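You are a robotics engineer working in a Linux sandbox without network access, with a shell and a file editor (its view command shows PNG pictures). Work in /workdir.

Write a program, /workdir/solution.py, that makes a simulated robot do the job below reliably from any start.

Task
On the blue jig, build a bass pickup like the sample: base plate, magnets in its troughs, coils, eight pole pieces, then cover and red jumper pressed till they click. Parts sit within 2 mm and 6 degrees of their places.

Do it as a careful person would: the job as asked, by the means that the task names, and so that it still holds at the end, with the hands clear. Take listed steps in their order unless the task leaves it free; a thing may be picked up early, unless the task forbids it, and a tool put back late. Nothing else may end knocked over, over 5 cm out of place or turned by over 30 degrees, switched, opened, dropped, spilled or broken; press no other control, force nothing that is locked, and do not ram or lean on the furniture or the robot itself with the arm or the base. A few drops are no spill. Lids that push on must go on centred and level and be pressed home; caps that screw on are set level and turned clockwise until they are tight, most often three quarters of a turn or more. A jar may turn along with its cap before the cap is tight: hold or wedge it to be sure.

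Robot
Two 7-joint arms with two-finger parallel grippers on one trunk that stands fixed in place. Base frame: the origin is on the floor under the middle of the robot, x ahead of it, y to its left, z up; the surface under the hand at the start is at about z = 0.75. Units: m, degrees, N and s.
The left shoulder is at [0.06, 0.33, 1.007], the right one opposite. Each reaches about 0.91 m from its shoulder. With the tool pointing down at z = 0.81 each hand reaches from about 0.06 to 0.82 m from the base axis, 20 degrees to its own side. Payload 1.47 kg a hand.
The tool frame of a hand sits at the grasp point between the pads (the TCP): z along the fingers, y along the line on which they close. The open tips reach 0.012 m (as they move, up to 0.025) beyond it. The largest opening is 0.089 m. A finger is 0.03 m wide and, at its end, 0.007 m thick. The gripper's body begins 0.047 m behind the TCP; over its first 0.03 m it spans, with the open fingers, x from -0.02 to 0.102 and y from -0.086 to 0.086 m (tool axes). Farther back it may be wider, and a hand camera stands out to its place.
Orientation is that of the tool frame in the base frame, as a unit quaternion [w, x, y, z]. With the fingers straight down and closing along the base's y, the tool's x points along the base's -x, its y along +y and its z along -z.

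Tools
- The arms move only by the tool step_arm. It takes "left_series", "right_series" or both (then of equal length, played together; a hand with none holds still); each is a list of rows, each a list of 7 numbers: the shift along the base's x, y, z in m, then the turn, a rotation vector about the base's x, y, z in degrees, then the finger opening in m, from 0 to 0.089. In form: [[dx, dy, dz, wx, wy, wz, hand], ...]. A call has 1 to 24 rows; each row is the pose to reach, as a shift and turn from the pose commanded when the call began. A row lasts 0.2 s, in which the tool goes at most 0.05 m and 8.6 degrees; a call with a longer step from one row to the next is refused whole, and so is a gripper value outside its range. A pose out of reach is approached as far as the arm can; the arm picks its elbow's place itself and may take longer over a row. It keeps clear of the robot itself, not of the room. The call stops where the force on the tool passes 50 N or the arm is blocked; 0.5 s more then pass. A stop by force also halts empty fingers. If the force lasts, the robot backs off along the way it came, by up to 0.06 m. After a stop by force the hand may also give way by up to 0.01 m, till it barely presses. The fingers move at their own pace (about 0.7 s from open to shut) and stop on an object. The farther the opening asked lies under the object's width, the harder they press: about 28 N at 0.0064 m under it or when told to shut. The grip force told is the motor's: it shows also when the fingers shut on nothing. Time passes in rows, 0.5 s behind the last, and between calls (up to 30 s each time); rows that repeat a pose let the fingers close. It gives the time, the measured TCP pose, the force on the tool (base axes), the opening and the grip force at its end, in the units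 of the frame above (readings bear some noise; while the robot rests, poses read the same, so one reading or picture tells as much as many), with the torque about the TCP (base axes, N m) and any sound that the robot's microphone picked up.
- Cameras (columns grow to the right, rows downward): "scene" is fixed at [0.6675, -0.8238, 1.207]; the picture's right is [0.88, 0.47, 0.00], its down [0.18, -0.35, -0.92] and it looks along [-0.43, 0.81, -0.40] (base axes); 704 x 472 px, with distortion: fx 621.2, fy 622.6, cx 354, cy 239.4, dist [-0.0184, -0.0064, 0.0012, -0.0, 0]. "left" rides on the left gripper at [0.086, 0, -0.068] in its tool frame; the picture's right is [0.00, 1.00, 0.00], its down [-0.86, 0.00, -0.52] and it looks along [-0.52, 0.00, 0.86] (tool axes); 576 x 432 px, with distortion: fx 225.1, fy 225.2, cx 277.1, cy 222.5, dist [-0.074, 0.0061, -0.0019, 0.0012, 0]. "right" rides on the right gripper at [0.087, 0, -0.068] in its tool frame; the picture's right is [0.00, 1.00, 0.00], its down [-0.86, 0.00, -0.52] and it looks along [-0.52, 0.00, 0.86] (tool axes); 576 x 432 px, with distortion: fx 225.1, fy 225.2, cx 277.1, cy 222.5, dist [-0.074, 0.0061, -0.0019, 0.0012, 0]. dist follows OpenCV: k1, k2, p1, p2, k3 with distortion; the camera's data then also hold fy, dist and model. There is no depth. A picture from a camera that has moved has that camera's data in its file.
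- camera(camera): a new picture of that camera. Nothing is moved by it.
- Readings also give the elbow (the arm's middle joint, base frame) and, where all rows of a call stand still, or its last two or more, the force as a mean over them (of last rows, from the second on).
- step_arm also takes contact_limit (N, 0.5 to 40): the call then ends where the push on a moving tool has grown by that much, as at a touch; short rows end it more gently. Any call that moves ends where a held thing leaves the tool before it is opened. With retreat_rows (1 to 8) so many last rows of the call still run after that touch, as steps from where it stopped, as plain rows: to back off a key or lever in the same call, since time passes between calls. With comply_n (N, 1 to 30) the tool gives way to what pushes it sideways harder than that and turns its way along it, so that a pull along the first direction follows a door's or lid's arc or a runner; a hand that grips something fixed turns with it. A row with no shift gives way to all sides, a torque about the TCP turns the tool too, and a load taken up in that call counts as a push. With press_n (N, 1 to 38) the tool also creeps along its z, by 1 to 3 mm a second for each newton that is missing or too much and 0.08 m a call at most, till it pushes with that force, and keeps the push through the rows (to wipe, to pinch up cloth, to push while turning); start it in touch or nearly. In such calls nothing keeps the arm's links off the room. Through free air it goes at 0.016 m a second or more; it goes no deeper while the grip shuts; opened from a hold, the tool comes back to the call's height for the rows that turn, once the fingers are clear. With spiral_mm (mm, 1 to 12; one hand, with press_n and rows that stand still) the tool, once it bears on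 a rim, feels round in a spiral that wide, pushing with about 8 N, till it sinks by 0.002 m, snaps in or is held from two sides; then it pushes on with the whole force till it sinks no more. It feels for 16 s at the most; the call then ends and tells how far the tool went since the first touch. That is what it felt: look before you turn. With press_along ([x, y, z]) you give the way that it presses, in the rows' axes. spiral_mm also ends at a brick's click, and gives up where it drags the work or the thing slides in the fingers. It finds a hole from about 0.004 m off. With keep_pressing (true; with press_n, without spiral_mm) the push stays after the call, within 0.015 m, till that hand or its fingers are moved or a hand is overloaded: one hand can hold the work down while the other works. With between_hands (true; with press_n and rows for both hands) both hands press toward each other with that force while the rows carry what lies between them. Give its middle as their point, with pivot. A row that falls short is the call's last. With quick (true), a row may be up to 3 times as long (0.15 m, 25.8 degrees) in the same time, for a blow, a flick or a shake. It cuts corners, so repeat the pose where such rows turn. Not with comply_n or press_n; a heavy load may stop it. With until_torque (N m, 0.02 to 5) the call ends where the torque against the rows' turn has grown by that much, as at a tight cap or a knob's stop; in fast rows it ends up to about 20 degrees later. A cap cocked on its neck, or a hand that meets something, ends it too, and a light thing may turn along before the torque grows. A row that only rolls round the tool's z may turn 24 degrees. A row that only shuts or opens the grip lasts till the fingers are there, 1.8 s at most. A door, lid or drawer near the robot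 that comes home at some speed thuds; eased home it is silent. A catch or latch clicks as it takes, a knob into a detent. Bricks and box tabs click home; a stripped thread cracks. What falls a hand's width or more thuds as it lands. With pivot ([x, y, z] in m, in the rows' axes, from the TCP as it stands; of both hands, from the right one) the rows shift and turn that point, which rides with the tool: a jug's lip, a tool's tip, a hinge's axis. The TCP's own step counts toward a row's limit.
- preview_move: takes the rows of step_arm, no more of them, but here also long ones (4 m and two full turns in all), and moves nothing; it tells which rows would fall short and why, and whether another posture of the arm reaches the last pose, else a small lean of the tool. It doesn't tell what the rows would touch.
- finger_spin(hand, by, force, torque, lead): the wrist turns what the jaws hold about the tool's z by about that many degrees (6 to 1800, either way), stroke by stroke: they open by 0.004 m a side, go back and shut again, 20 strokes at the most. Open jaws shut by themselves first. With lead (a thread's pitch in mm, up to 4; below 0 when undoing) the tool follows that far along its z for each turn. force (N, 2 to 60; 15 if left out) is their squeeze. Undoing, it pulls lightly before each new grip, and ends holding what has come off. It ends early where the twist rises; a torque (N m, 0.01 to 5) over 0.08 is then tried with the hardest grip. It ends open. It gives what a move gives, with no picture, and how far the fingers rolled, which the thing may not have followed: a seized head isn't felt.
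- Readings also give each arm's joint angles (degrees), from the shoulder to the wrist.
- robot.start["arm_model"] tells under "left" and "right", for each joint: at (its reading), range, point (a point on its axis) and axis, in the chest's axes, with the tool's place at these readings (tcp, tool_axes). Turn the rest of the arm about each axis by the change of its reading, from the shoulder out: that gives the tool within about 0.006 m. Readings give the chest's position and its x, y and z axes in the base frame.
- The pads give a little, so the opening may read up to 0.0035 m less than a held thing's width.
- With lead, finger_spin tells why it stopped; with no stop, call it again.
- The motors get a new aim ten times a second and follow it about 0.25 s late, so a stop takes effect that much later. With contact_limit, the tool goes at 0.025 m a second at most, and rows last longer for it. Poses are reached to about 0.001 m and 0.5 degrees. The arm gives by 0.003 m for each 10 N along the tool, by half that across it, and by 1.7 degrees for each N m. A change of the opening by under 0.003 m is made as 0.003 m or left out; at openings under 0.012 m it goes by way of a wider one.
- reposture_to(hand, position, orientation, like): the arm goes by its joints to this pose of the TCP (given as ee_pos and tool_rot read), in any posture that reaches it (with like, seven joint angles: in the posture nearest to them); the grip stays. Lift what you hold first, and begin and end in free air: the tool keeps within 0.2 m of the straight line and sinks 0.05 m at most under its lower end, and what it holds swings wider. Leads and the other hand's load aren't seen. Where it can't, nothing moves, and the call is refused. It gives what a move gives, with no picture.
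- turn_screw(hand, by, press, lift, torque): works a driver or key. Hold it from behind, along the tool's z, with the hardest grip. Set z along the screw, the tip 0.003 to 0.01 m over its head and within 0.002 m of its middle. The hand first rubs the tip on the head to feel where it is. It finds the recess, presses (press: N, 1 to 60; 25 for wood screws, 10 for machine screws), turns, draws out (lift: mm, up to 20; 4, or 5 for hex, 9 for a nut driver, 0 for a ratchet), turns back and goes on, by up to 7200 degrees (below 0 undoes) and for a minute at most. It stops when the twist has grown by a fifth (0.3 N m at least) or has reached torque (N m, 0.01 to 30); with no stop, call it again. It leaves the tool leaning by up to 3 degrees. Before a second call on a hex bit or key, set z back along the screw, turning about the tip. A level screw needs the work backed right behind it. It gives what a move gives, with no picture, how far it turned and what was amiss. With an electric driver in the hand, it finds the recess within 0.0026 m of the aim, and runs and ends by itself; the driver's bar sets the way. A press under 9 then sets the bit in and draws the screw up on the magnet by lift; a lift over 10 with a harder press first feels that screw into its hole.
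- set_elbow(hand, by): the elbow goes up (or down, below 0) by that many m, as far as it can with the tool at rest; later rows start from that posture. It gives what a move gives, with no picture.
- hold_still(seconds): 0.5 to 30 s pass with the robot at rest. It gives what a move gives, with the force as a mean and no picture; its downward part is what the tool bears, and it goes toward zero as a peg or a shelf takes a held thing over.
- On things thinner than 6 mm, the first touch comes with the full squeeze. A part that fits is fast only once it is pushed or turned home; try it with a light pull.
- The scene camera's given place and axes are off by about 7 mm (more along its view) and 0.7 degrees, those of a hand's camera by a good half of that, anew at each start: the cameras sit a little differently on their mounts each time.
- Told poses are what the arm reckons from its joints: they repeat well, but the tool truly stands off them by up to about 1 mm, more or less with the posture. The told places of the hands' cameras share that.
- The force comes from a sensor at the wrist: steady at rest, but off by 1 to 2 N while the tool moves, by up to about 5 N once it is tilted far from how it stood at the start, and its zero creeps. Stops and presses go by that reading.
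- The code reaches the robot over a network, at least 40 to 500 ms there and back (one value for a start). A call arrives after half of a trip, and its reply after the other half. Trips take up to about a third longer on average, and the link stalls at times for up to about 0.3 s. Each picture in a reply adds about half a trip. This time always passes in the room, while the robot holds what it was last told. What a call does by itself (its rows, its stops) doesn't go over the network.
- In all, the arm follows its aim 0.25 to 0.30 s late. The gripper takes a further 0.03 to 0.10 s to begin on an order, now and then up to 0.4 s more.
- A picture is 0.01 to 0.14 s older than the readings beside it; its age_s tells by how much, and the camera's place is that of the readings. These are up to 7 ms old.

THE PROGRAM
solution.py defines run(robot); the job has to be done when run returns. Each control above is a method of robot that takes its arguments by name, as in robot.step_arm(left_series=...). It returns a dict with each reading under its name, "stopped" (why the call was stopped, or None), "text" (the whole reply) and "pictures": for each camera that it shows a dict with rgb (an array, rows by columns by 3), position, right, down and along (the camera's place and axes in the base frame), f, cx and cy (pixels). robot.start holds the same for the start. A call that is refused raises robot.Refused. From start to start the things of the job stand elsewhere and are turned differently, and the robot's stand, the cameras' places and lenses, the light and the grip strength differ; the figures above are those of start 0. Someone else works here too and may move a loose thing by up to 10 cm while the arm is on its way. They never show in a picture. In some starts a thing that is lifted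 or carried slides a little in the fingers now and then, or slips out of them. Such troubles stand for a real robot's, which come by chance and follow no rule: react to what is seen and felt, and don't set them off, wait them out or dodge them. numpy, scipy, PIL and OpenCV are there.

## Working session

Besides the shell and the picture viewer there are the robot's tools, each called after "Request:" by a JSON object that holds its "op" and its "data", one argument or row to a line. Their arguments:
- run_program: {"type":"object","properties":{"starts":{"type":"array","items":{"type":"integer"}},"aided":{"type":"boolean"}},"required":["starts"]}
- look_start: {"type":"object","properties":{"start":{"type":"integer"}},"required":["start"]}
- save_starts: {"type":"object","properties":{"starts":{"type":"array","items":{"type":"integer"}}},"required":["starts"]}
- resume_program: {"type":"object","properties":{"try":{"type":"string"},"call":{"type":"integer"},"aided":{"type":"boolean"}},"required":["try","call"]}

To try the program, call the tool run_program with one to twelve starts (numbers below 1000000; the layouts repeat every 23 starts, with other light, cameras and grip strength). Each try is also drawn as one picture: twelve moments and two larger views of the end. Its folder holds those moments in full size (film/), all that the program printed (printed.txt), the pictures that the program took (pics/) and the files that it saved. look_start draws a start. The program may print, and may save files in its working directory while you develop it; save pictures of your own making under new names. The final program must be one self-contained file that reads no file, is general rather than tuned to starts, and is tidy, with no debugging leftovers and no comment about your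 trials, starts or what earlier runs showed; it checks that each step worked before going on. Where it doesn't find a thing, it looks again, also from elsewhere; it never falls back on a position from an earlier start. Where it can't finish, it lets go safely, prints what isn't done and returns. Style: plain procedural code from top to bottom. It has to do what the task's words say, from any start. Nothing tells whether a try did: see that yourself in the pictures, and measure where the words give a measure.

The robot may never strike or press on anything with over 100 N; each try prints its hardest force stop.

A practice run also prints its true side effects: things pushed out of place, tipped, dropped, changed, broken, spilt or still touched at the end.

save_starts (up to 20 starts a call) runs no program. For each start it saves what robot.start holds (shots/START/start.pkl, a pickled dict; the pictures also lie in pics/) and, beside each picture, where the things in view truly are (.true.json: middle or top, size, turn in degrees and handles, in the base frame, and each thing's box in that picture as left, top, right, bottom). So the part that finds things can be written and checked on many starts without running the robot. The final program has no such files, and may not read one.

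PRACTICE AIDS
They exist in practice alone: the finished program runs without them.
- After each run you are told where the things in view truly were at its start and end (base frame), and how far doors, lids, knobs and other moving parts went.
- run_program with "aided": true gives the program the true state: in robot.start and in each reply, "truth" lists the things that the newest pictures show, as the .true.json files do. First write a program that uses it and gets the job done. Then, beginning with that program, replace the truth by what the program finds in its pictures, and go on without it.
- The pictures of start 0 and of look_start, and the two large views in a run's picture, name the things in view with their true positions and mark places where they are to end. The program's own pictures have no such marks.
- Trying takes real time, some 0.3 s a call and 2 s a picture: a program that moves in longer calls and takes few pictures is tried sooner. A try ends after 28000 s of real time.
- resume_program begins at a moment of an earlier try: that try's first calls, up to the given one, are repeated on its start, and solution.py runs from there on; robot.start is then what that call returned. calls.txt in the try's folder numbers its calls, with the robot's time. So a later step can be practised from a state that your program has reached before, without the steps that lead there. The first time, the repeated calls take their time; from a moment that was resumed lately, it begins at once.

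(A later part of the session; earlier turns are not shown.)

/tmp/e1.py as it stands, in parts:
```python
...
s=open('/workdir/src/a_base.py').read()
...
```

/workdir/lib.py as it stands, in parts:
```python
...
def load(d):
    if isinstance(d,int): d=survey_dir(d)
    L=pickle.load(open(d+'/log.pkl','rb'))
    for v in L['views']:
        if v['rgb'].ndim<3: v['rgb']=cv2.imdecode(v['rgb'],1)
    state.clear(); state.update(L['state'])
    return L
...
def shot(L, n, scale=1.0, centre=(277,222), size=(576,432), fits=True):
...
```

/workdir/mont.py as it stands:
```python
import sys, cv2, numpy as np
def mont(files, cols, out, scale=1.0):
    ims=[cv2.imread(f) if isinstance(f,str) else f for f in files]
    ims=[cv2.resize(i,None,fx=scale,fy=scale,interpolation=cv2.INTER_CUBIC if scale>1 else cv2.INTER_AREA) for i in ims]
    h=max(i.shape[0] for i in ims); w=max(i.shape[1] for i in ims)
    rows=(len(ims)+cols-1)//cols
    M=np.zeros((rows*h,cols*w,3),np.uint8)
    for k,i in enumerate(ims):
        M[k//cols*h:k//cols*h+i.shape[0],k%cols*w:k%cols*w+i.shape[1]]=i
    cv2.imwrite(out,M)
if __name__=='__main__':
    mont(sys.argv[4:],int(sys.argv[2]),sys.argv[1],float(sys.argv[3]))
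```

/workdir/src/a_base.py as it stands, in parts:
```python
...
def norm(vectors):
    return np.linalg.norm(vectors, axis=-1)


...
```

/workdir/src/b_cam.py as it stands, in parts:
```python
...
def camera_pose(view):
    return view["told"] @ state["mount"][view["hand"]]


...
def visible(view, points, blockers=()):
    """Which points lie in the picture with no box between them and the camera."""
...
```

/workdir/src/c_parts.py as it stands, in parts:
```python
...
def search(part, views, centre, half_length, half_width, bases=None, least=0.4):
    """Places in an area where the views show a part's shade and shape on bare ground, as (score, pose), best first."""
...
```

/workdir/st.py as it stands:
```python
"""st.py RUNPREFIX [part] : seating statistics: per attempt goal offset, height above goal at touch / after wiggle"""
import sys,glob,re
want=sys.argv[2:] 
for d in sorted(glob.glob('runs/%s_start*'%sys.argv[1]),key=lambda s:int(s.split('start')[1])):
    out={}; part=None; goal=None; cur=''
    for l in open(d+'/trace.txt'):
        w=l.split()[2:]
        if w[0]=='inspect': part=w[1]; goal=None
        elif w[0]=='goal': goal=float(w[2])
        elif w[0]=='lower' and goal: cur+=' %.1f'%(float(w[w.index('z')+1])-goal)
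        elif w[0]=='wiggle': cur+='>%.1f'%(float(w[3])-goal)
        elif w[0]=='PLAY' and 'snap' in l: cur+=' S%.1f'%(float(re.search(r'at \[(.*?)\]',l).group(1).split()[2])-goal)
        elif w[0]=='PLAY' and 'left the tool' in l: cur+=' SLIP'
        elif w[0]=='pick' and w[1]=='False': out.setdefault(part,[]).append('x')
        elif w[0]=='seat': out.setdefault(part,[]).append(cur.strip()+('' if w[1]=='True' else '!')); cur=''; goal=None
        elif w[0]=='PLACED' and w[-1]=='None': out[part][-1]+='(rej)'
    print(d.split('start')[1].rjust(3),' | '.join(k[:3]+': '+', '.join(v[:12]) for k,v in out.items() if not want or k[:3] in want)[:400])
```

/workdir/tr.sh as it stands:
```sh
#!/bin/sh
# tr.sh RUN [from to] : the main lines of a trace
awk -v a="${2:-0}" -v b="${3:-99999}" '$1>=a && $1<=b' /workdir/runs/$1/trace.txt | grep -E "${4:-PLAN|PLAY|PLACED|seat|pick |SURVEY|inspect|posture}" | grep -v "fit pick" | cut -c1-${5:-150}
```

Request:
{"op": "run_program", "data": {
  "starts": [1,3,7,8,10,12,13,14,16,18,19,20],
  "aided": true
}}

```text
start 1: the program ran to its end; ended at 1282 s after 662 calls; force stops 0; side effects: none; picture: runs/020_start1/film.png
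truly, at the start (base frame, m): base plate middle [0.815, 0.139, 0.768], turned 130.0 degrees; magnet bar middle [0.717, 0.111, 0.764], turned -135.0 degrees; wound coil middle [0.816, 0.161, 0.756], turned -138.0 degrees; magnet bar middle [0.681, 0.143, 0.764], turned -130.0 degrees; wound coil middle [0.74, 0.26, 0.756], turned -17.0 degrees; pole piece middle [0.754, -0.033, 0.759], turned -177.0 degrees; pole piece middle [0.567, -0.194, 0.759], turned 175.0 degrees; pole piece middle [0.62, 0.117, 0.759], turned -68.0 degrees; pole piece middle [0.329, -0.225, 0.759], turned 107.0 degrees; pole piece middle [0.33, -0.095, 0.759], turned 147.0 degrees; pole piece middle [0.638, -0.117, 0.759], turned 21.0 degrees; pole piece middle [0.337, -0.146, 0.759], turned 63.0 degrees; pole piece middle [0.256, -0.167, 0.759], turned 56.0 degrees; pickup cover middle [0.5, -0.164, 0.759], turned -119.0 degrees; red jumper middle [0.509, 0.037, 0.756], turned 55.0 degrees; pole rack middle [0.41, -0.099, 0.754], turned -135.0 degrees
truly, at the end (base frame, m): base plate middle [0.615, -0.042, 0.772], turned -135.0 degrees; pole piece middle [0.588, -0.055, 0.782], turned -146.0 degrees; pole piece middle [0.615, -0.028, 0.782], turned -79.0 degrees; pole piece middle [0.629, -0.015, 0.782], turned 156.0 degrees; pole piece middle [0.644, -0.03, 0.782], turned -124.0 degrees; pole piece middle [0.617, -0.057, 0.782], turned -101.0 degrees; pole piece middle [0.602, -0.041, 0.782], turned 151.0 degrees; pole piece middle [0.63, -0.043, 0.782], turned 55.0 degrees; pole piece middle [0.603, -0.07, 0.782], turned -79.0 degrees; pickup cover middle [0.615, -0.042, 0.78], turned -135.0 degrees; red jumper middle [0.584, -0.091, 0.779], turned -90.0 degrees; mounted sample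 middle [0.403, -0.276, 0.767], turned -135.0 degrees; microfibre cloth middle [0.591, -0.381, 0.753], its own corners [[0.575, -0.206, 0.753], [0.421, -0.389, 0.754], [0.604, -0.546, 0.753], [0.758, -0.364, 0.753]], 100% lying open
The pickup is built.
real 1509 cpu 74 views 167

start 3: the program ran to its end; ended at 1288 s after 696 calls; force stops 0; side effects: none; picture: runs/020_start3/film.png
truly, at the start (base frame, m): base plate middle [0.844, 0.2, 0.766], turned 170.0 degrees; magnet bar middle [0.726, 0.115, 0.764], turned -135.0 degrees; wound coil middle [0.612, 0.064, 0.756], turned 177.0 degrees; magnet bar middle [0.69, 0.147, 0.764], turned -130.0 degrees; wound coil middle [0.829, 0.162, 0.756], turned -161.0 degrees; pole piece middle [0.696, 0.039, 0.759], turned 86.0 degrees; pole piece middle [0.631, -0.004, 0.759], turned 131.0 degrees; pole piece middle [0.448, -0.042, 0.759], turned 21.0 degrees; pole piece middle [0.33, -0.245, 0.759], turned 168.0 degrees; pole piece middle [0.588, -0.02, 0.759], turned 76.0 degrees; pole piece middle [0.577, -0.049, 0.759], turned -16.0 degrees; pole piece middle [0.526, -0.062, 0.759], turned -43.0 degrees; pole piece middle [0.691, -0.138, 0.759], turned 0.0 degrees; pickup cover middle [0.542, -0.209, 0.759], turned -110.0 degrees; red jumper middle [0.639, -0.22, 0.756], turned 151.0 degrees; pole rack middle [0.446, -0.134, 0.754], turned -135.0 degrees
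truly, at the end (base frame, m): base plate middle [0.651, -0.077, 0.772], turned -135.0 degrees; pole piece middle [0.652, -0.091, 0.782], turned 102.0 degrees; pole piece middle [0.637, -0.076, 0.782], turned -101.0 degrees; pole piece middle [0.663, -0.048, 0.782], turned 147.0 degrees; pole piece middle [0.639, -0.104, 0.782], turned -56.0 degrees; pole piece middle [0.65, -0.062, 0.782], turned -146.0 degrees; pole piece middle [0.679, -0.064, 0.782], turned 124.0 degrees; pole piece middle [0.623, -0.089, 0.782], turned 124.0 degrees; pole piece middle [0.665, -0.077, 0.782], turned 138.0 degrees; pickup cover middle [0.651, -0.077, 0.78], turned -135.0 degrees; red jumper middle [0.62, -0.126, 0.779], turned -151.0 degrees; mounted sample middle [0.438, -0.311, 0.767], turned -135.0 degrees; microfibre cloth middle [0.626, -0.416, 0.753], its own corners [[0.61, -0.242, 0.753], [0.456, -0.424, 0.754], [0.64, -0.582, 0.753], [0.793, -0.399, 0.753]], 100% lying open
The pickup is built.
real 1650 cpu 80 views 177

start 7: the program ran to its end; ended at 980 s after 547 calls; force stops 0; side effects: none; picture: runs/020_start7/film.png
truly, at the start (base frame, m): base plate middle [0.876, 0.23, 0.756], turned -72.0 degrees; magnet bar middle [0.691, 0.102, 0.764], turned -143.0 degrees; wound coil middle [0.822, 0.11, 0.756], turned -36.0 degrees; magnet bar middle [0.66, 0.139, 0.764], turned -138.0 degrees; wound coil middle [0.728, 0.228, 0.756], turned -45.0 degrees; pole piece middle [0.71, -0.181, 0.759], turned -48.0 degrees; pole piece middle [0.318, -0.216, 0.759], turned -141.0 degrees; pole piece middle [0.581, 0.057, 0.759], turned 34.0 degrees; pole piece middle [0.343, -0.161, 0.759], turned 46.0 degrees; pole piece middle [0.501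, 0.072, 0.759], turned -109.0 degrees; pole piece middle [0.504, 0.027, 0.759], turned -83.0 degrees; pole piece middle [0.547, -0.021, 0.759], turned 137.0 degrees; pole piece middle [0.325, -0.182, 0.759], turned 7.0 degrees; pickup cover middle [0.501, -0.191, 0.759], turned -48.0 degrees; red jumper middle [0.673, 0.227, 0.756], turned -125.0 degrees; pole rack middle [0.41, -0.099, 0.754], turned -135.0 degrees
truly, at the end (base frame, m): base plate middle [0.616, -0.042, 0.772], turned -135.0 degrees; pole piece middle [0.631, -0.043, 0.782], turned 101.0 degrees; pole piece middle [0.618, -0.057, 0.782], turned -11.0 degrees; pole piece middle [0.629, -0.014, 0.782], turned -101.0 degrees; pole piece middle [0.645, -0.03, 0.782], turned 136.0 degrees; pole piece middle [0.602, -0.041, 0.782], turned 79.0 degrees; pole piece middle [0.615, -0.028, 0.782], turned 146.0 degrees; pole piece middle [0.589, -0.054, 0.782], turned -129.0 degrees; pole piece middle [0.605, -0.071, 0.782], turned 146.0 degrees; pickup cover middle [0.616, -0.042, 0.78], turned 45.0 degrees; red jumper middle [0.585, -0.092, 0.779], turned 148.0 degrees; mounted sample middle [0.403, -0.276, 0.767], turned -135.0 degrees; microfibre cloth middle [0.591, -0.381, 0.753], its own corners [[0.575, -0.206, 0.753], [0.421, -0.389, 0.754], [0.604, -0.546, 0.753], [0.758, -0.364, 0.753]], 100% lying open
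The pickup is built.
real 1201 cpu 54 views 132

start 8: the program ran to its end; ended at 1356 s after 633 calls; force stops 0; side effects: none; picture: runs/020_start8/film.png
truly, at the start (base frame, m): base plate middle [0.798, 0.196, 0.764], turned -142.0 degrees; magnet bar middle [0.695, 0.03, 0.764], turned -144.0 degrees; wound coil middle [0.807, 0.071, 0.756], turned 140.0 degrees; magnet bar middle [0.665, 0.067, 0.764], turned -139.0 degrees; wound coil middle [0.718, 0.16, 0.756], turned -11.0 degrees; pole piece middle [0.513, -0.085, 0.759], turned 173.0 degrees; pole piece middle [0.541, 0.042, 0.759], turned -168.0 degrees; pole piece middle [0.472, -0.083, 0.759], turned -7.0 degrees; pole piece middle [0.353, -0.301, 0.759], turned 89.0 degrees; pole piece middle [0.474, -0.028, 0.759], turned -106.0 degrees; pole piece middle [0.667, -0.154, 0.759], turned -51.0 degrees; pole piece middle [0.507, -0.167, 0.759], turned 30.0 degrees; pole piece middle [0.35, -0.247, 0.759], turned -94.0 degrees; pickup cover middle [0.505, -0.242, 0.759], turned -139.0 degrees; red jumper middle [0.531, -0.037, 0.756], turned -125.0 degrees; pole rack middle [0.41, -0.17, 0.754], turned -135.0 degrees
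truly, at the end (base frame, m): base plate middle [0.616, -0.112, 0.772], turned -135.0 degrees; pole piece middle [0.604, -0.14, 0.782], turned -56.0 degrees; pole piece middle [0.588, -0.125, 0.782], turned 34.0 degrees; pole piece middle [0.601, -0.111, 0.782], turned 124.0 degrees; pole piece middle [0.617, -0.127, 0.782], turned 177.0 degrees; pole piece middle [0.628, -0.084, 0.782], turned 12.0 degrees; pole piece middle [0.615, -0.098, 0.782], turned 57.0 degrees; pole piece middle [0.643, -0.099, 0.782], turned 169.0 degrees; pole piece middle [0.63, -0.113, 0.782], turned 57.0 degrees; pickup cover middle [0.616, -0.112, 0.78], turned -134.0 degrees; red jumper middle [0.585, -0.162, 0.779], turned 1.0 degrees; mounted sample middle [0.403, -0.346, 0.767], turned -135.0 degrees; microfibre cloth middle [0.591, -0.451, 0.753], its own corners [[0.575, -0.277, 0.753], [0.421, -0.46, 0.754], [0.604, -0.617, 0.753], [0.758, -0.434, 0.753]], 100% lying open; pole rack middle [0.41, -0.17, 0.754], turned -135.0 degrees
The pickup is built.
real 1654 cpu 60 views 150

start 10: the program ran to its end; ended at 1254 s after 573 calls; force stops 0; side effects: none; picture: runs/020_start10/film.png
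truly, at the start (base frame, m): base plate middle [0.772, 0.3, 0.765], turned -94.0 degrees; magnet bar middle [0.709, 0.146, 0.764], turned -137.0 degrees; wound coil middle [0.732, 0.292, 0.756], turned 121.0 degrees; magnet bar middle [0.675, 0.179, 0.764], turned -132.0 degrees; wound coil middle [0.873, 0.234, 0.756], turned -109.0 degrees; pole piece middle [0.484, 0.021, 0.759], turned -134.0 degrees; pole piece middle [0.549, 0.04, 0.759], turned 106.0 degrees; pole piece middle [0.495, -0.041, 0.759], turned 144.0 degrees; pole piece middle [0.33, -0.248, 0.759], turned -81.0 degrees; pole piece middle [0.559, 0.133, 0.759], turned 25.0 degrees; pole piece middle [0.666, -0.098, 0.759], turned 53.0 degrees; pole piece middle [0.693, 0.078, 0.759], turned -15.0 degrees; pole piece middle [0.58, 0.027, 0.759], turned 63.0 degrees; pickup cover middle [0.506, -0.187, 0.759], turned -90.0 degrees; red jumper middle [0.366, -0.2, 0.756], turned -158.0 degrees; pole rack middle [0.41, -0.099, 0.754], turned -135.0 degrees
truly, at the end (base frame, m): base plate middle [0.615, -0.043, 0.772], turned -135.0 degrees; pole piece middle [0.588, -0.055, 0.782], turned 92.0 degrees; pole piece middle [0.603, -0.071, 0.782], turned -34.0 degrees; pole piece middle [0.63, -0.044, 0.782], turned -101.0 degrees; pole piece middle [0.644, -0.03, 0.782], turned 24.0 degrees; pole piece middle [0.601, -0.042, 0.782], turned -146.0 degrees; pole piece middle [0.628, -0.015, 0.782], turned -169.0 degrees; pole piece middle [0.617, -0.057, 0.782], turned -146.0 degrees; pole piece middle [0.614, -0.028, 0.782], turned -79.0 degrees; pickup cover middle [0.615, -0.043, 0.78], turned 45.0 degrees; red jumper middle [0.584, -0.092, 0.779], turned 0.0 degrees; mounted sample middle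 [0.403, -0.276, 0.767], turned -135.0 degrees; microfibre cloth middle [0.591, -0.381, 0.753], its own corners [[0.575, -0.206, 0.753], [0.421, -0.389, 0.754], [0.604, -0.546, 0.753], [0.758, -0.364, 0.753]], 100% lying open
The pickup is built.
real 1450 cpu 60 views 143

start 12: the program ran to its end; ended at 1476 s after 743 calls; force stops 0; side effects: none; picture: runs/020_start12/film.png
truly, at the start (base frame, m): base plate middle [0.617, 0.153, 0.756], turned 45.0 degrees; magnet bar middle [0.766, 0.189, 0.764], turned -138.0 degrees; wound coil middle [0.91, 0.398, 0.756], turned -142.0 degrees; magnet bar middle [0.732, 0.223, 0.764], turned -133.0 degrees; wound coil middle [0.876, 0.271, 0.756], turned -73.0 degrees; pole piece middle [0.549, 0.082, 0.759], turned 81.0 degrees; pole piece middle [0.61, -0.043, 0.759], turned 46.0 degrees; pole piece middle [0.433, 0.015, 0.759], turned 4.0 degrees; pole piece middle [0.349, -0.114, 0.759], turned 23.0 degrees; pole piece middle [0.632, 0.07, 0.759], turned 168.0 degrees; pole piece middle [0.369, -0.069, 0.759], turned -3.0 degrees; pole piece middle [0.522, -0.121, 0.759], turned -114.0 degrees; pole piece middle [0.565, 0.053, 0.759], turned 81.0 degrees; pickup cover middle [0.614, -0.113, 0.759], turned -129.0 degrees; red jumper middle [0.815, 0.013, 0.756], turned 68.0 degrees; mounted sample middle [0.474, -0.205, 0.767], turned -135.0 degrees
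truly, at the end (base frame, m): base plate middle [0.687, 0.028, 0.772], turned -135.0 degrees; pole piece middle [0.701, 0.027, 0.782], turned -101.0 degrees; pole piece middle [0.699, 0.056, 0.782], turned -132.0 degrees; pole piece middle [0.672, 0.029, 0.782], turned -79.0 degrees; pole piece middle [0.688, 0.014, 0.782], turned -124.0 degrees; pole piece middle [0.659, 0.016, 0.782], turned -11.0 degrees; pole piece middle [0.715, 0.041, 0.782], turned -146.0 degrees; pole piece middle [0.674, 0.0, 0.782], turned -124.0 degrees; pole piece middle [0.686, 0.043, 0.782], turned -57.0 degrees; pickup cover middle [0.687, 0.028, 0.78], turned 45.0 degrees; red jumper middle [0.656, -0.021, 0.779], turned 31.0 degrees; mounted sample middle [0.474, -0.205, 0.767], turned -135.0 degrees
The pickup is built.
real 1662 cpu 91 views 189

start 13: the program ran to its end; ended at 1462 s after 810 calls; force stops 0; side effects: none; picture: runs/020_start13/film.png
truly, at the start (base frame, m): base plate middle [0.883, 0.236, 0.763], turned 157.0 degrees; magnet bar middle [0.762, 0.161, 0.764], turned -138.0 degrees; wound coil middle [0.695, 0.11, 0.756], turned -57.0 degrees; magnet bar middle [0.728, 0.195, 0.764], turned -133.0 degrees; wound coil middle [0.83, 0.285, 0.756], turned -179.0 degrees; pole piece middle [0.826, -0.029, 0.759], turned -83.0 degrees; pole piece middle [0.594, 0.08, 0.759], turned 51.0 degrees; pole piece middle [0.516, -0.172, 0.759], turned 52.0 degrees; pole piece middle [0.427, -0.173, 0.759], turned 131.0 degrees; pole piece middle [0.554, -0.028, 0.759], turned -79.0 degrees; pole piece middle [0.595, 0.016, 0.759], turned 61.0 degrees; pole piece middle [0.61, 0.124, 0.759], turned -19.0 degrees; pole piece middle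 [0.628, -0.01, 0.759], turned 110.0 degrees; pickup cover middle [0.599, -0.196, 0.759], turned -148.0 degrees; red jumper middle [0.638, 0.05, 0.756], turned 26.0 degrees; pole rack middle [0.481, -0.099, 0.754], turned -135.0 degrees
truly, at the end (base frame, m): base plate middle [0.686, -0.043, 0.772], turned -135.0 degrees; wound coil middle [0.678, -0.035, 0.779], turned -135.0 degrees; wound coil middle [0.694, -0.051, 0.779], turned -135.0 degrees; pole piece middle [0.658, -0.056, 0.782], turned -26.0 degrees; pole piece middle [0.674, -0.071, 0.782], turned 168.0 degrees; pole piece middle [0.7, -0.044, 0.782], turned -168.0 degrees; pole piece middle [0.714, -0.03, 0.782], turned -145.0 degrees; pole piece middle [0.687, -0.058, 0.782], turned 57.0 degrees; pole piece middle [0.671, -0.042, 0.782], turned -178.0 degrees; pole piece middle [0.698, -0.015, 0.782], turned -102.0 degrees; pole piece middle [0.685, -0.029, 0.782], turned -146.0 degrees; pickup cover middle [0.686, -0.043, 0.78], turned -134.0 degrees; red jumper middle [0.655, -0.093, 0.779], turned 133.0 degrees; mounted sample middle [0.474, -0.276, 0.767], turned -135.0 degrees; microfibre cloth middle [0.661, -0.381, 0.753], its own corners [[0.645, -0.206, 0.753], [0.491, -0.389, 0.754], [0.675, -0.546, 0.753], [0.829, -0.364, 0.753]], 100% lying open
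The pickup is built.
real 1667 cpu 115 views 205

start 14: the program ran to its end; ended at 511 s after 317 calls; force stops 0; side effects: none; picture: runs/020_start14/film.png
truly, at the start (base frame, m): base plate middle [0.798, 0.212, 0.764], turned 45.0 degrees; magnet bar middle [0.71, 0.201, 0.764], turned -131.0 degrees; wound coil middle [0.912, 0.316, 0.756], turned -113.0 degrees; magnet bar middle [0.672, 0.23, 0.764], turned -126.0 degrees; wound coil middle [0.746, 0.313, 0.756], turned -128.0 degrees; pole piece middle [0.371, 0.025, 0.759], turned -61.0 degrees; pole piece middle [0.514, 0.102, 0.759], turned 135.0 degrees; pole piece middle [0.317, -0.088, 0.759], turned -86.0 degrees; pole piece middle [0.379, -0.076, 0.759], turned -50.0 degrees; pole piece middle [0.496, -0.035, 0.759], turned 11.0 degrees; pole piece middle [0.687, -0.008, 0.759], turned -148.0 degrees; pole piece middle [0.534, 0.123, 0.759], turned -87.0 degrees; pole piece middle [0.565, 0.157, 0.759], turned 110.0 degrees; pickup cover middle [0.545, -0.053, 0.759], turned -136.0 degrees; red jumper middle [0.56, -0.127, 0.756], turned 23.0 degrees; pole rack middle [0.445, 0.007, 0.754], turned -135.0 degrees
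truly, at the end (base frame, m): base plate middle [0.651, 0.063, 0.772], turned -135.0 degrees; wound coil middle [0.89, 0.286, 0.761], turned -153.0 degrees; magnet bar middle [0.643, 0.07, 0.77], turned 45.0 degrees; wound coil middle [0.659, 0.055, 0.779], turned 45.0 degrees; pole piece middle [0.371, 0.025, 0.759], turned -61.0 degrees; pole piece middle [0.514, 0.102, 0.759], turned 135.0 degrees; pole piece middle [0.317, -0.088, 0.759], turned -86.0 degrees; pole piece middle [0.379, -0.076, 0.759], turned -50.0 degrees; pole piece middle [0.496, -0.035, 0.759], turned 11.0 degrees; pole piece middle [0.687, -0.008, 0.759], turned -148.0 degrees; pole piece middle [0.534, 0.123, 0.759], turned -87.0 degrees; pole piece middle [0.565, 0.157, 0.759], turned 110.0 degrees; pickup cover middle [0.545, -0.053, 0.759], turned -136.0 degrees; red jumper middle [0.56, -0.127, 0.756], turned 23.0 degrees; mounted sample middle [0.438, -0.17, 0.767], turned -135.0 degrees
Not done: coils, pole pieces, cover, red jumper.
real 477 cpu 27 views 98

start 16: the program ran to its end; ended at 1189 s after 699 calls; force stops 0; side effects: none; picture: runs/020_start16/film.png
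truly, at the start (base frame, m): base plate middle [0.764, 0.271, 0.763], turned -29.0 degrees; magnet bar middle [0.733, 0.132, 0.764], turned -148.0 degrees; wound coil middle [0.865, 0.15, 0.756], turned 19.0 degrees; magnet bar middle [0.705, 0.171, 0.764], turned -143.0 degrees; wound coil middle [0.814, 0.235, 0.756], turned -130.0 degrees; pole piece middle [0.652, -0.093, 0.759], turned 130.0 degrees; pole piece middle [0.484, -0.139, 0.759], turned 79.0 degrees; pole piece middle [0.395, -0.037, 0.755], turned -131.0 degrees; pole piece middle [0.499, 0.044, 0.759], turned 59.0 degrees; pole piece middle [0.3, -0.123, 0.759], turned 128.0 degrees; pole piece middle [0.54, 0.056, 0.759], turned 163.0 degrees; pole piece middle [0.622, -0.132, 0.759], turned 69.0 degrees; pole piece middle [0.351, -0.174, 0.759], turned -18.0 degrees; pickup cover middle [0.525, -0.203, 0.759], turned -143.0 degrees; red jumper middle [0.581, 0.047, 0.756], turned -3.0 degrees; mounted sample middle [0.403, -0.276, 0.767], turned -135.0 degrees
truly, at the end (base frame, m): base plate middle [0.615, -0.043, 0.772], turned -136.0 degrees; pole piece middle [0.601, -0.042, 0.782], turned -148.0 degrees; pole piece middle [0.617, -0.057, 0.782], turned -147.0 degrees; pole piece middle [0.615, -0.028, 0.782], turned 53.0 degrees; pole piece middle [0.63, -0.044, 0.782], turned -79.0 degrees; pole piece middle [0.628, -0.015, 0.782], turned -112.0 degrees; pole piece middle [0.603, -0.071, 0.782], turned 33.0 degrees; pole piece middle [0.588, -0.055, 0.782], turned -155.0 degrees; pole piece middle [0.644, -0.031, 0.782], turned 124.0 degrees; pickup cover middle [0.615, -0.043, 0.78], turned -135.0 degrees; red jumper middle [0.583, -0.092, 0.779], turned -135.0 degrees; mounted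 sample middle [0.403, -0.276, 0.767], turned -135.0 degrees; microfibre cloth middle [0.591, -0.381, 0.753], its own corners [[0.575, -0.206, 0.753], [0.421, -0.389, 0.754], [0.604, -0.546, 0.753], [0.758, -0.364, 0.753]], 100% lying open
The pickup is built.
real 1459 cpu 82 views 189

start 18: the program ran to its end; ended at 1500 s after 726 calls; force stops 0; side effects: none; picture: runs/020_start18/film.png
truly, at the start (base frame, m): base plate middle [0.636, 0.31, 0.756], turned 112.0 degrees; magnet bar middle [0.601, 0.021, 0.764], turned -105.0 degrees; wound coil middle [0.672, 0.17, 0.756], turned 165.0 degrees; magnet bar middle [0.554, 0.031, 0.764], turned -100.0 degrees; wound coil middle [0.55, 0.144, 0.756], turned 98.0 degrees; pole piece middle [0.795, -0.066, 0.759], turned -172.0 degrees; pole piece middle [0.592, -0.122, 0.759], turned -131.0 degrees; pole piece middle [0.535, -0.119, 0.759], turned -42.0 degrees; pole piece middle [0.745, -0.276, 0.759], turned -17.0 degrees; pole piece middle [0.578, -0.228, 0.759], turned -83.0 degrees; pole piece middle [0.524, -0.487, 0.759], turned -45.0 degrees; pole piece middle [0.497, -0.424, 0.759], turned 3.0 degrees; pole piece middle [0.736, -0.138, 0.759], turned 131.0 degrees; pickup cover middle [0.673, -0.321, 0.759], turned -80.0 degrees; red jumper middle [0.563, -0.46, 0.756], turned -53.0 degrees; pole rack middle [0.56, -0.33, 0.754], turned -90.0 degrees
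truly, at the end (base frame, m): base plate middle [0.664, -0.145, 0.772], turned -90.0 degrees; wound coil middle [0.654, -0.145, 0.779], turned -90.0 degrees; pole piece middle [0.653, -0.116, 0.782], turned -125.0 degrees; pole piece middle [0.675, -0.173, 0.782], turned -66.0 degrees; pickup cover middle [0.664, -0.145, 0.78], turned 90.0 degrees; red jumper middle [0.677, -0.202, 0.779], turned -143.0 degrees; pole rack middle [0.56, -0.33, 0.754], turned -90.0 degrees; mounted sample middle [0.68, -0.46, 0.767], turned -90.0 degrees
The pickup is built.
real 1663 cpu 79 views 178

start 19: the program ran to its end; ended at 1036 s after 568 calls; force stops 0; side effects: none; picture: runs/020_start19/film.png
truly, at the start (base frame, m): base plate middle [0.506, 0.045, 0.756], turned 46.0 degrees; magnet bar middle [0.712, 0.117, 0.764], turned -135.0 degrees; wound coil middle [0.895, 0.238, 0.756], turned 163.0 degrees; magnet bar middle [0.676, 0.149, 0.764], turned -130.0 degrees; wound coil middle [0.753, 0.247, 0.756], turned -179.0 degrees; pole piece middle [0.56, -0.003, 0.759], turned -149.0 degrees; pole piece middle [0.661, 0.08, 0.759], turned -117.0 degrees; pole piece middle [0.508, -0.026, 0.759], turned 147.0 degrees; pole piece middle [0.596, 0.09, 0.759], turned 109.0 degrees; pole piece middle [0.275, -0.146, 0.759], turned -128.0 degrees; pole piece middle [0.637, -0.215, 0.759], turned 104.0 degrees; pole piece middle [0.707, -0.184, 0.759], turned 44.0 degrees; pole piece middle [0.352, -0.071, 0.759], turned -51.0 degrees; pickup cover middle [0.496, -0.172, 0.759], turned -71.0 degrees; red jumper middle [0.567, -0.146, 0.756], turned 102.0 degrees; mounted sample middle [0.403, -0.276, 0.767], turned -135.0 degrees
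truly, at the end (base frame, m): base plate middle [0.615, -0.043, 0.772], turned -135.0 degrees; wound coil middle [0.623, -0.051, 0.779], turned 45.0 degrees; wound coil middle [0.608, -0.036, 0.779], turned 45.0 degrees; pole piece middle [0.615, -0.029, 0.782], turned -46.0 degrees; pole piece middle [0.601, -0.042, 0.782], turned 101.0 degrees; pole piece middle [0.628, -0.015, 0.782], turned -101.0 degrees; pole piece middle [0.588, -0.055, 0.782], turned -31.0 degrees; pole piece middle [0.617, -0.058, 0.782], turned -11.0 degrees; pole piece middle [0.644, -0.031, 0.782], turned -101.0 degrees; pole piece middle [0.63, -0.044, 0.782], turned -169.0 degrees; pole piece middle [0.603, -0.071, 0.782], turned 71.0 degrees; pickup cover middle [0.615, -0.043, 0.78], turned 45.0 degrees; red jumper middle [0.584, -0.093, 0.779], turned -119.0 degrees; mounted sample middle [0.403, -0.276, 0.767], turned -135.0 degrees; microfibre cloth middle [0.591, -0.381, 0.753], its own corners [[0.575, -0.206, 0.753], [0.421, -0.389, 0.754], [0.604, -0.546, 0.753], [0.758, -0.364, 0.753]], 100% lying open
The pickup is built.
real 1263 cpu 54 views 134

start 20: the program ran to its end; ended at 1150 s after 641 calls; force stops 0; side effects: none; picture: runs/020_start20/film.png
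truly, at the start (base frame, m): base plate middle [0.578, 0.312, 0.756], turned -37.0 degrees; magnet bar middle [0.579, 0.03, 0.764], turned -90.0 degrees; wound coil middle [0.7, 0.286, 0.756], turned -63.0 degrees; magnet bar middle [0.531, 0.027, 0.764], turned -85.0 degrees; wound coil middle [0.637, 0.137, 0.756], turned 153.0 degrees; pole piece middle [0.493, -0.355, 0.759], turned -44.0 degrees; pole piece middle [0.596, -0.224, 0.759], turned -62.0 degrees; pole piece middle [0.756, -0.252, 0.759], turned -109.0 degrees; pole piece middle [0.551, -0.232, 0.759], turned 116.0 degrees; pole piece middle [0.71, -0.326, 0.759], turned 12.0 degrees; pole piece middle [0.57, -0.164, 0.759], turned 66.0 degrees; pole piece middle [0.624, -0.318, 0.759], turned -121.0 degrees; pole piece middle [0.509, -0.223, 0.759], turned 53.0 degrees; pickup cover middle [0.544, -0.086, 0.759], turned 162.0 degrees; red jumper middle [0.721, 0.064, 0.756], turned 3.0 degrees; parts rest middle [0.589, 0.031, 0.756], turned -87.0 degrees
truly, at the end (base frame, m): base plate middle [0.665, -0.146, 0.772], turned -90.0 degrees; pole piece middle [0.655, -0.174, 0.782], turned -124.0 degrees; pole piece middle [0.676, -0.137, 0.782], turned -146.0 degrees; pole piece middle [0.655, -0.117, 0.782], turned 167.0 degrees; pole piece middle [0.655, -0.155, 0.782], turned 31.0 degrees; pole piece middle [0.676, -0.118, 0.782], turned -79.0 degrees; pole piece middle [0.655, -0.136, 0.782], turned -26.0 degrees; pole piece middle [0.676, -0.155, 0.782], turned 146.0 degrees; pole piece middle [0.676, -0.174, 0.782], turned -34.0 degrees; pickup cover middle [0.665, -0.146, 0.78], turned 90.0 degrees; red jumper middle [0.678, -0.203, 0.779], turned 30.0 degrees; pole rack middle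 [0.56, -0.33, 0.754], turned -90.0 degrees; mounted sample middle [0.68, -0.46, 0.767], turned -90.0 degrees
The pickup is built.
real 1373 cpu 82 views 158
```

```bash
cd /workdir; cp solution.py keep_020_dev.py; python3 st.py 020; grep -h "FEEL" runs/020_*/trace.txt | awk '{k=$4" "$(NF-1); a[k]=a[k]" "$NF} END{for(k in a) print k":"a[k]}'; ./tr.sh 020_start14 330 900 "PLAN|PLAY|PLACED|seat|pick |SURVEY|inspect|lower|refine" 170 | head -60
```

```text
  1 bas: 0.2 | mag: 1.9>0.9, 2.1>1.9 2.1>2.1 2.2>2.0!, 2.5>2.5 2.6>1.2 | coi: 6.3>1.0, x, 5.0>3.8 | pol: 4.5, 4.8, 13.5>13.3 13.3>7.9, 4.3, 12.7>5.6, 13.5>13.3 13.7>4.7, 4.9, 13.3>4.4 | cov: 14.5>1.0 S-0.1 | red: 7.3>1.7 S0.4
  3 bas: SLIP!, -0.2 | mag: 3.7>1.1, 2.4>1.2 | coi: -0.1, 5.3>3.5 | pol: SLIP!, 13.3>12.8 13.2>4.9, 13.0>4.4, 11.9>4.9, 13.4>13.2 12.9>4.8, 13.0>4.4, 13.8>5.3, 12.9>12.8 13.0>3.9, 12.7>12.9 12.6>12.6 12.6>4.6 | cov: 15.3>13.0 14.9>1.2 S-0.0 | red: 6.6>6.6 6.4>6.4 6.8>1.1 S-0.0
  7 bas: SLIP -0.2 | mag: 2.4>2.4 2.6>0.5, 2.0>0.1 | coi: 5.7>0.7, 5.5>3.8 | pol: 3.3, 4.8, 5.1, 4.3, 13.3>5.1, 5.3, 4.2, 13.5>4.6 | cov: 1.4 S-0.3 | red: 7.2>7.2 7.1>1.4 S-0.0
  8 bas: 0.3 | mag: x, SLIP 2.3>0.4, 2.1>0.9 | coi: 4.4>-0.0, 5.1>3.5 | pol: 4.7, 13.3>4.9, 13.0>13.1 12.2>5.1, 12.8>12.7 12.9>4.1, 12.6>4.3, 12.2>4.1, 12.5>12.7 12.7>12.2 12.6>4.8, 12.9>4.0 | cov: 15.4>13.1 15.8>13.4 15.3>1.5 S0.0 | red: 6.5>6.3 5.9>0.2 S-1.1
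 10 bas: SLIP 0.3 | mag: 2.6>1.4, 2.4>0.4 | coi: 3.5>0.9, 5.0>3.5 | pol: 12.7>12.6 12.6>4.7, 11.9>4.1, 14.2>5.5, 12.5>4.8, 12.3>4.7, 4.5, 14.4>5.2, 4.9 | cov: 15.0>13.5 15.5>15.3 15.4>1.7 S0.1 | red: 0.3 S-1.0
 12 bas: -0.0 | mag: x, x, SLIP 2.3>0.6, SLIP 2.0!, x, x, x, x, SLIP 2.7>-0.1 | coi: SLIP!, 6.0>1.4, 6.3>4.5 | pol: 13.5>4.9, x, 13.4>4.1, 5.2, 13.5>10.6 5.0, 13.3>13.1 13.5>4.2, 4.0, 13.6>4.8, 4.7 | cov: 15.1>13.4 17.8>16.0 1.7 S0.2 | red: 1.5 S0.2
 13 bas: 0.1 | mag: 2.4>0.8, x, x, x, x, x, x, x, SLIP SLIP SLIP SLIP SLIP 2.4>0.6 | coi: 0.4, 5.1>3.7 | pol: 13.4>5.4, 13.5>13.3 13.4>4.8, 13.1>5.0, 5.3, 4.5, 13.1>5.8, 13.1>4.8, 4.6 | cov: 15.5>13.5 1.7 S0.3 | red: 1.4 S0.1
 14 bas: 0.3 | mag: 3.5>3.2 3.4>3.4 3.4>1.2, 2.7>1.0 | coi: SLIP 0.1
 16 bas: 0.4 | mag: 2.6>2.5 2.6>1.0, 2.5>0.9 | coi: x, x, x, 6.3>1.2, 5.0>4.2 5.0>3.8 | pol: 13.3>5.5, 5.0, 13.5>5.2, 4.4, 4.5, 5.4, 12.7>4.9, 13.7>13.4 12.2>5.5 | cov: 1.8 S0.4 | red: 6.8>6.8 6.7>0.9 S-0.5
 18 bas: SLIP!, SLIP!, x, SLIP 0.5 | mag: 2.4>0.8, 1.8>1.9 2.2>1.8 2.2>0.8 | coi: SLIP!, 5.0>0.2, 6.9>5.3 | pol: 4.4, 4.9, SLIP 4.7, 4.5, 4.3, 4.9, 12.9>12.8 13.0>12.9 12.6>8.4!, 4.1, 12.9>4.0 | cov: 15.5>14.3 14.9>1.1 S0.1 | red: 0.9 S-0.4
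 19 bas: x, SLIP -0.3 | mag: 3.2>0.8, 2.3>0.9 | coi: 1.6, SLIP!, 6.4>5.0 | pol: 13.8>5.0, 5.2, 13.3>5.4, 13.9>5.1, 12.9>4.6, 5.1, 13.0>4.8, 4.4 | cov: 15.4>15.2 15.6>1.5 S-0.2 | red: 7.2>1.5 S0.5
 20 bas: x, 0.2 | mag: 2.3>0.5, 2.2>1.0 | coi: x, 1.0, 4.6>4.0 4.3>4.0 5.0>4.1!, 4.8>3.1 | pol: 5.0, 5.0, 5.1, 3.9, 4.6, 4.9, 5.1, 5.3 | cov: 17.0>14.4 14.9>14.0 1.1 S-0.2 | red: 7.1>1.0 S-0.2
magnet bedded: -0.34 -0.25 -0.07 -0.13 -0.40 -0.30 -0.72 -0.34 -0.40 -0.33 0.01 -0.40 -0.21 -0.28 -0.14 -0.10 -0.13 -0.19 -0.29 -0.40 -0.30 -0.24 -0.71 -0.20
coil bedded: -0.15 -0.09 -0.46 -0.29 -0.66 -0.53 -0.49 -0.54 -0.41 -0.49 -0.46 -0.17 -0.12 -0.26 -0.38 -0.32 -0.39 -0.39 -0.43 -0.22 -0.18 -0.62 -0.39
base bedded: -0.31 -0.29 -0.54 -0.71 -0.39 -0.19 -0.31 -0.33 -0.22 -0.16 -0.57 -0.51
magnet pick: -1.60 -1.31 -1.30 -0.60 -1.59 -1.12 -1.42 -0.80 -1.01 0.21 1.10 -0.51 -0.33 -0.97 -1.35 -0.92 -1.00 -1.33 -0.86 -0.71 -0.59 -1.10 -1.13 -0.84 -0.35 -0.47 -0.49 -0.44 -0.88 -0.72 -0.33 -0.84 -0.61 -0.64 0.11 -1.01 -1.06
coil pick: -1.37 -1.24 -1.84 -1.58 -1.16 -1.30 -1.17 -1.27 -1.26 -1.09 -1.38 -1.23 -1.46 -1.06 -0.74 -0.29 -0.22 -1.28 -1.53 -1.20 -1.41 -1.61 -1.68 -0.72 -1.03 -1.17 -0.87 -1.20 -0.65
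 334 v52   refine coil [912.0 315.7 750.3|0.0 -0.0 66.8] 1.00
 334 v52 inspect coil [913. 316. 750.] [912.0 315.7 750.3|0.0 -0.0 66.8]
 334 v52 PLAN left fetch tilt 54 skew -36  clash 0.0 [-217.  -39.   28.]
 346 v53   lower left 0.09  z 778.70 F [-1.8  0.  -1.3]
 349 v53 pick True [1.9 -0.0 -0.7|-0.0 -0.0 0.0] gap 21.2 F [-1.4 -0.1 -1.9]
 351 v53   PLAY left  stopped in row 8 (left hand): the held thing left the tool; the commanded pose is now the  at [854.6 284.8 826.9] F [-1.3 -0.1 -2. ] 
 359 v55   refine coil [746.4 312.7 750.4|0.0 0.0 52.3] 1.00
 359 v55 inspect coil [863. 288. 750.] [746.4 312.7 750.4|0.0 0.0 52.3]
 359 v55 PLAN left direct tilt 0 skew 0  clash 0.0 
 368 v56   lower left 2.91 touch z 787.30 F [-0.7  0.6  0.3]
 368 v56   FEEL coil pick -1.09
 374 v56   lower left -0.02  z 777.00 F [-0.4  0.7 -0.3]
 377 v56 pick True [0.3 -0.0 -0.2|-0.0 -0.1 0.0] gap 21.2 F [-0.7  0.4 -1. ]
 389 v57   lower left 2.10 touch z 799.80 F [-0.2  0.8  0.1]
 389 v57 seat True
 397 v57   lower left 3.59 touch z 809.90 F [-0.8  0.7  0.5]
 404 v59 PLACED coil [0.8 0.3 0.0|0.0 0.0 0.3]
 440 v73 SURVEY {'wide': False}
 501 v97 SURVEY {'wide': True}
```

```bash
cd /workdir && cat > slips.py <<'E'
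"""slips.py RUN: every slip with the plan before it and what was found after"""
import sys,glob,re
for d in sorted(glob.glob('runs/%s_start*'%sys.argv[1]),key=lambda s:int(s.split('start')[1])):
    L=[l.rstrip() for l in open(d+'/trace.txt')]
    for i,l in enumerate(L):
        if 'left the tool' in l or 'OWN DROP' in l:
            plan=[x for x in L[:i] if ' PLAN ' in x][-1]; ins=[x for x in L[:i] if ' inspect ' in x][-1]
            pk=[x for x in L[:i] if re.search(r' pick (True|False)',x)][-1:] or ['0']
            held=int(l.split()[0])-int(pk[0].split()[0]) if L.index(pk[0])>L.index(plan) else 'at pick' if pk!=['0'] else '' 
            nxt=[x for x in L[i:] if ' inspect ' in x][:1] or ['']
            print(d.split('start')[1].rjust(3),l.split()[0],ins.split()[3],' '.join(plan.split()[4:7]),'pin'*(' pin' in plan),'after',held,re.search(r'at \[(.*?)\]',l).group(0),'->',nxt[0].split(']',1)[-1])
E
sed -i "s/if L.index(pk\[0\])>L.index(plan) else 'at pick' if pk!=\['0'\] else '' /if pk!=['0'] and L.index(pk[0])>L.index(plan) else 'at pick'/" slips.py; python3 slips.py 020; ./tr.sh 020_start13 250 600 "PLAN|PLAY|PLACED|seat|pick |SURVEY|inspect|lower|FEEL" 150 | head -70
```

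```text
  3 178 base direct tilt 4  after 8 at [648.6 -79.5 803.8] ->  [663.5 -89.9 770.4|5.3 0.8 -135.7]
  3 585 pole direct tilt 0  after 1 at [548.8 -60.4 828.6] ->  [577.9 -47.2 750.0|-0.0 0.0 -0.0]
  7 153 base fetch tilt 27 pin after 11 at [582.5 -10.6 803.2] ->  [612.3 -42.3 765.4|0.0 -0.0 -65.7]
  8 277 magnet direct tilt 4  after at pick at [663.5  67.7 792.6] ->  [669.2 63.9 762.0|0.0 -0.0 37.0]
 10 174 base fetch tilt 10 pin after 2 at [758.6 332.7 847.9] ->  [785.5 298.3 749.1|-0.0 0.0 -76.5]
 12 243 magnet direct tilt -4  after at pick at [770.2 184.  791.6] ->  [777.1 177.7 762.0|-0.0 -0.0 37.0]
 12 342 magnet direct tilt 0  after 9 at [677.3  38.2 800.4] ->  [694.4 22.1 766.6|0.0 0.0 45.0]
 12 373 magnet direct tilt 4  after at pick at [692.5  19.1 797.8] ->  [693.3 23.6 766.5|0.0 -0.0 45.0]
 12 648 coil direct tilt 0  after 1 at [706.9 136.7 822.6] ->  [706.3 144.9 750.1|-0.0 0.0 157.6]
 13 329 magnet direct tilt -4  after at pick at [729.7 196.2 801.6] ->  [732.5 191.8 762.3|0.0 -0.0 47.2]
 13 357 magnet direct tilt -4  after at pick at [731.9 191.5 792.2] ->  [740.3 185.2 762.6|0.0 -0.0 44.7]
 13 384 magnet direct tilt 4  after at pick at [739.  184.2 789.2] ->  [753.4 171.9 762.2|-0.0 -0.0 46.5]
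 13 440 magnet direct tilt -4  after at pick at [750.2 172.8 792.2] ->  [757.7 168.9 762.6|0.0 -0.0 48.2]
 13 627 magnet direct tilt 4  after at pick at [752.4 171.5 801.8] ->  [759.5 167.5 762.2|0.0 -0.0 47.4]
 14 351 coil fetch tilt 54  after 2 at [854.6 284.8 826.9] ->  [746.4 312.7 750.4|0.0 0.0 52.3]
 18 261 base direct tilt 4  after 1 at [644.2  67.7 821.4] ->  [654.7 96.3 749.8|-0.0 -0.0 163.0]
 18 298 base direct tilt 8  after 2 at [657.1  26.8 823. ] ->  [655.5 55.8 761.3|7.8 18.0 176.2]
 18 360 base direct tilt 4  after at pick at [657.5  82.7 787.2] ->  [661.9 86.8 749.4|0.0 -0.0 175.7]
 18 687 coil direct tilt 4  after 2 at [660.   28.  823.6] ->  [658.2 70.0 750.0|0.0 -0.0 157.2]
 18 997 pole direct tilt 8  after 13 at [ 674.8 -129.8  833.5] ->  [576.8 -226.8 750.0|-0.0 0.0 -0.0]
 19 183 base fetch tilt 0 pin after 2 at [510.   61.2 845.5] ->  [527.7 105.7 750.2|0.0 -0.0 46.3]
 19 493 coil direct tilt 0  after 2 at [743.8 228.9 829.8] ->  [754.9 249.5 750.9|0.0 0.0 -0.3]
 262 v42   lower left 3.49 touch z 779.20 F [0.2 0.1 0.7]
 262 v42   FEEL magnet pick -0.51
 268 v42   lower left 0.29  z 776.60 F [0.  0.  0.3]
 270 v42 pick True [-0.5 0.0 -0.4|-0.0 0.1 0.0] gap 10.0 F [ 0.2  0.1 -0.1]
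 280 v43   lower left 3.77 touch z 797.00 F [0.4 0.3 1. ]
 286 v43 seat True
 294 v43   lower left 3.28 touch z 797.00 F [0.2 0.1 0.8]
 294 v43   FEEL magnet bedded -0.72
 300 v45 PLACED magnet [-0.4 -0.1 0.0|0.0 0.0 0.3]
 311 v47 inspect magnet [729. 194. 762.] [728.1 195.4 761.8|0.0 -0.0 47.1]
 311 v47 PLAN left direct tilt -4 skew 0  clash 0.0 
 321 v48   lower left 3.67 touch z 792.40 F [-0.2  0.3  0.7]
 321 v48   FEEL magnet pick -0.33
 326 v48   lower left -0.20  z 789.30 F [-0.2  0.3  0.1]
 329 v48   PLAY left  stopped in row 3 (left hand): the held thing left the tool; the commanded pose is now the  at [729.7 196.2 801.6] F [0.  0.3 0.1
 329 v48 pick False None gap 0.0 F [0.  0.3 0.1]
 339 v50 inspect magnet [728. 195. 762.] [732.5 191.8 762.3|0.0 -0.0 47.2]
 339 v50 PLAN left direct tilt -4 skew 0  clash 0.0 
 349 v51   lower left 3.03 touch z 792.20 F [ 0.3 -0.1  0.4]
 349 v51   FEEL magnet pick -0.97
 355 v51   lower left 0.10  z 789.40 F [ 0.1 -0.1 -0.1]
 357 v51   PLAY left  stopped in row 3 (left hand): the held thing left the tool; the commanded pose is now the  at [731.9 191.5 792.2] F [-0.1 -0.2  
 357 v51 pick False None gap 0.0 F [-0.1 -0.2  1. ]
 368 v53 inspect magnet [733. 192. 762.] [740.3 185.2 762.6|0.0 -0.0 44.7]
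 368 v53 PLAN left direct tilt 4 skew 0  clash 0.0 
 377 v54   lower left 2.65 touch z 792.10 F [ 0.3 -0.1  0.3]
 377 v54   FEEL magnet pick -1.35
 383 v54   lower left -0.40  z 788.80 F [ 0.  -0.2 -0.2]
 384 v54   PLAY left  stopped in row 3 (left hand): the held thing left the tool; the commanded pose is now the  at [739.  184.2 789.2] F [ 0.1 -0.2 -
 384 v54 pick False None gap 0.0 F [ 0.1 -0.2 -0.3]
 394 v56 inspect magnet [740. 185. 763.] [753.4 171.9 762.2|-0.0 -0.0 46.5]
 394 v56 PLAN left direct tilt 4 skew 0  clash 0.0 
 404 v57   lower left 3.08 touch z 792.20 F [ 0.  -0.1  0.4]
 404 v57   FEEL magnet pick -0.92
 409 v57   lower left -0.10  z 789.20 F [ 0.3 -0.2 -0.1]
 411 v57 pick False None gap 0.0 F [-0.8 -0.2  4.1]
 421 v59 inspect magnet [753. 172. 762.] [752.1 173.5 762.3|0.0 -0.0 48.1]
 421 v59 PLAN left direct tilt -4 skew 0  clash 0.0 
 432 v60   lower left 3.00 touch z 792.20 F [-0.2 -0.2  0.4]
 432 v60   FEEL magnet pick -1.00
 438 v60   lower left -0.00  z 789.30 F [ 0.  -0.1 -0.1]
 440 v60   PLAY left  stopped in row 3 (left hand): the held thing left the tool; the commanded pose is now the  at [750.2 172.8 792.2] F [-0.4 -0.1  
 440 v60 pick False None gap 0.0 F [-0.4 -0.1  1.2]
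 451 v62 inspect magnet [752. 174. 762.] [757.7 168.9 762.6|0.0 -0.0 48.2]
 451 v62 PLAN left direct tilt -4 skew 0  clash 0.0 
 464 v63   lower left 2.67 touch z 792.10 F [-0.3 -0.2  0.6]
 464 v63   FEEL magnet pick -1.33
 470 v63   lower left -0.30  z 788.90 F [-0.1 -0.3 -0.1]
 471 v63 pick False None gap 0.0 F [-0.1 -0.4  3.9]
 483 v65 inspect magnet [758. 169. 763.] None
 496 v71 inspect magnet [929.  21. 750.] None
 533 v85 SURVEY {'wide': False}
 597 v109 SURVEY {'wide': True}
```

```bash
cd /workdir && python3 - <<'E'
from lib import *
L=load('runs/020_start14')
P=np.array([0.89,0.286,0.761])
c=[(norm(camera_pose(v)[:3,3]-P),i) for i,v in enumerate(L['views']) if i>53 and visible(v,P[None])[0]]
ids=[i for d,i in sorted(c)[:5]]
print(ids)
ims=[shot(L,i,3,P,(440,330),False) for i in ids]
ims+= [shot(L,56,2.2,np.array([0.7464,0.3127,0.763]),(440,330),False)]
mont(ims,3,'v/a.png')
for t in L['end']:
    if 'coil' in t['name']: print(t)
E
```

```text
[56, 55, 54, 94, 95]
{'name': 'wound coil', 'centre': [0.89, 0.286, 0.761], 'size': [0.09, 0.021, 0.013], 'yaw': -153.0, 'tilt': 90, 'foot_top_z': [0.75, 0.771]}
{'name': 'wound coil', 'centre': [0.659, 0.055, 0.779], 'size': [0.09, 0.021, 0.013], 'yaw': 45.0, 'tilt': 0, 'foot_top_z': [0.773, 0.786]}
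```

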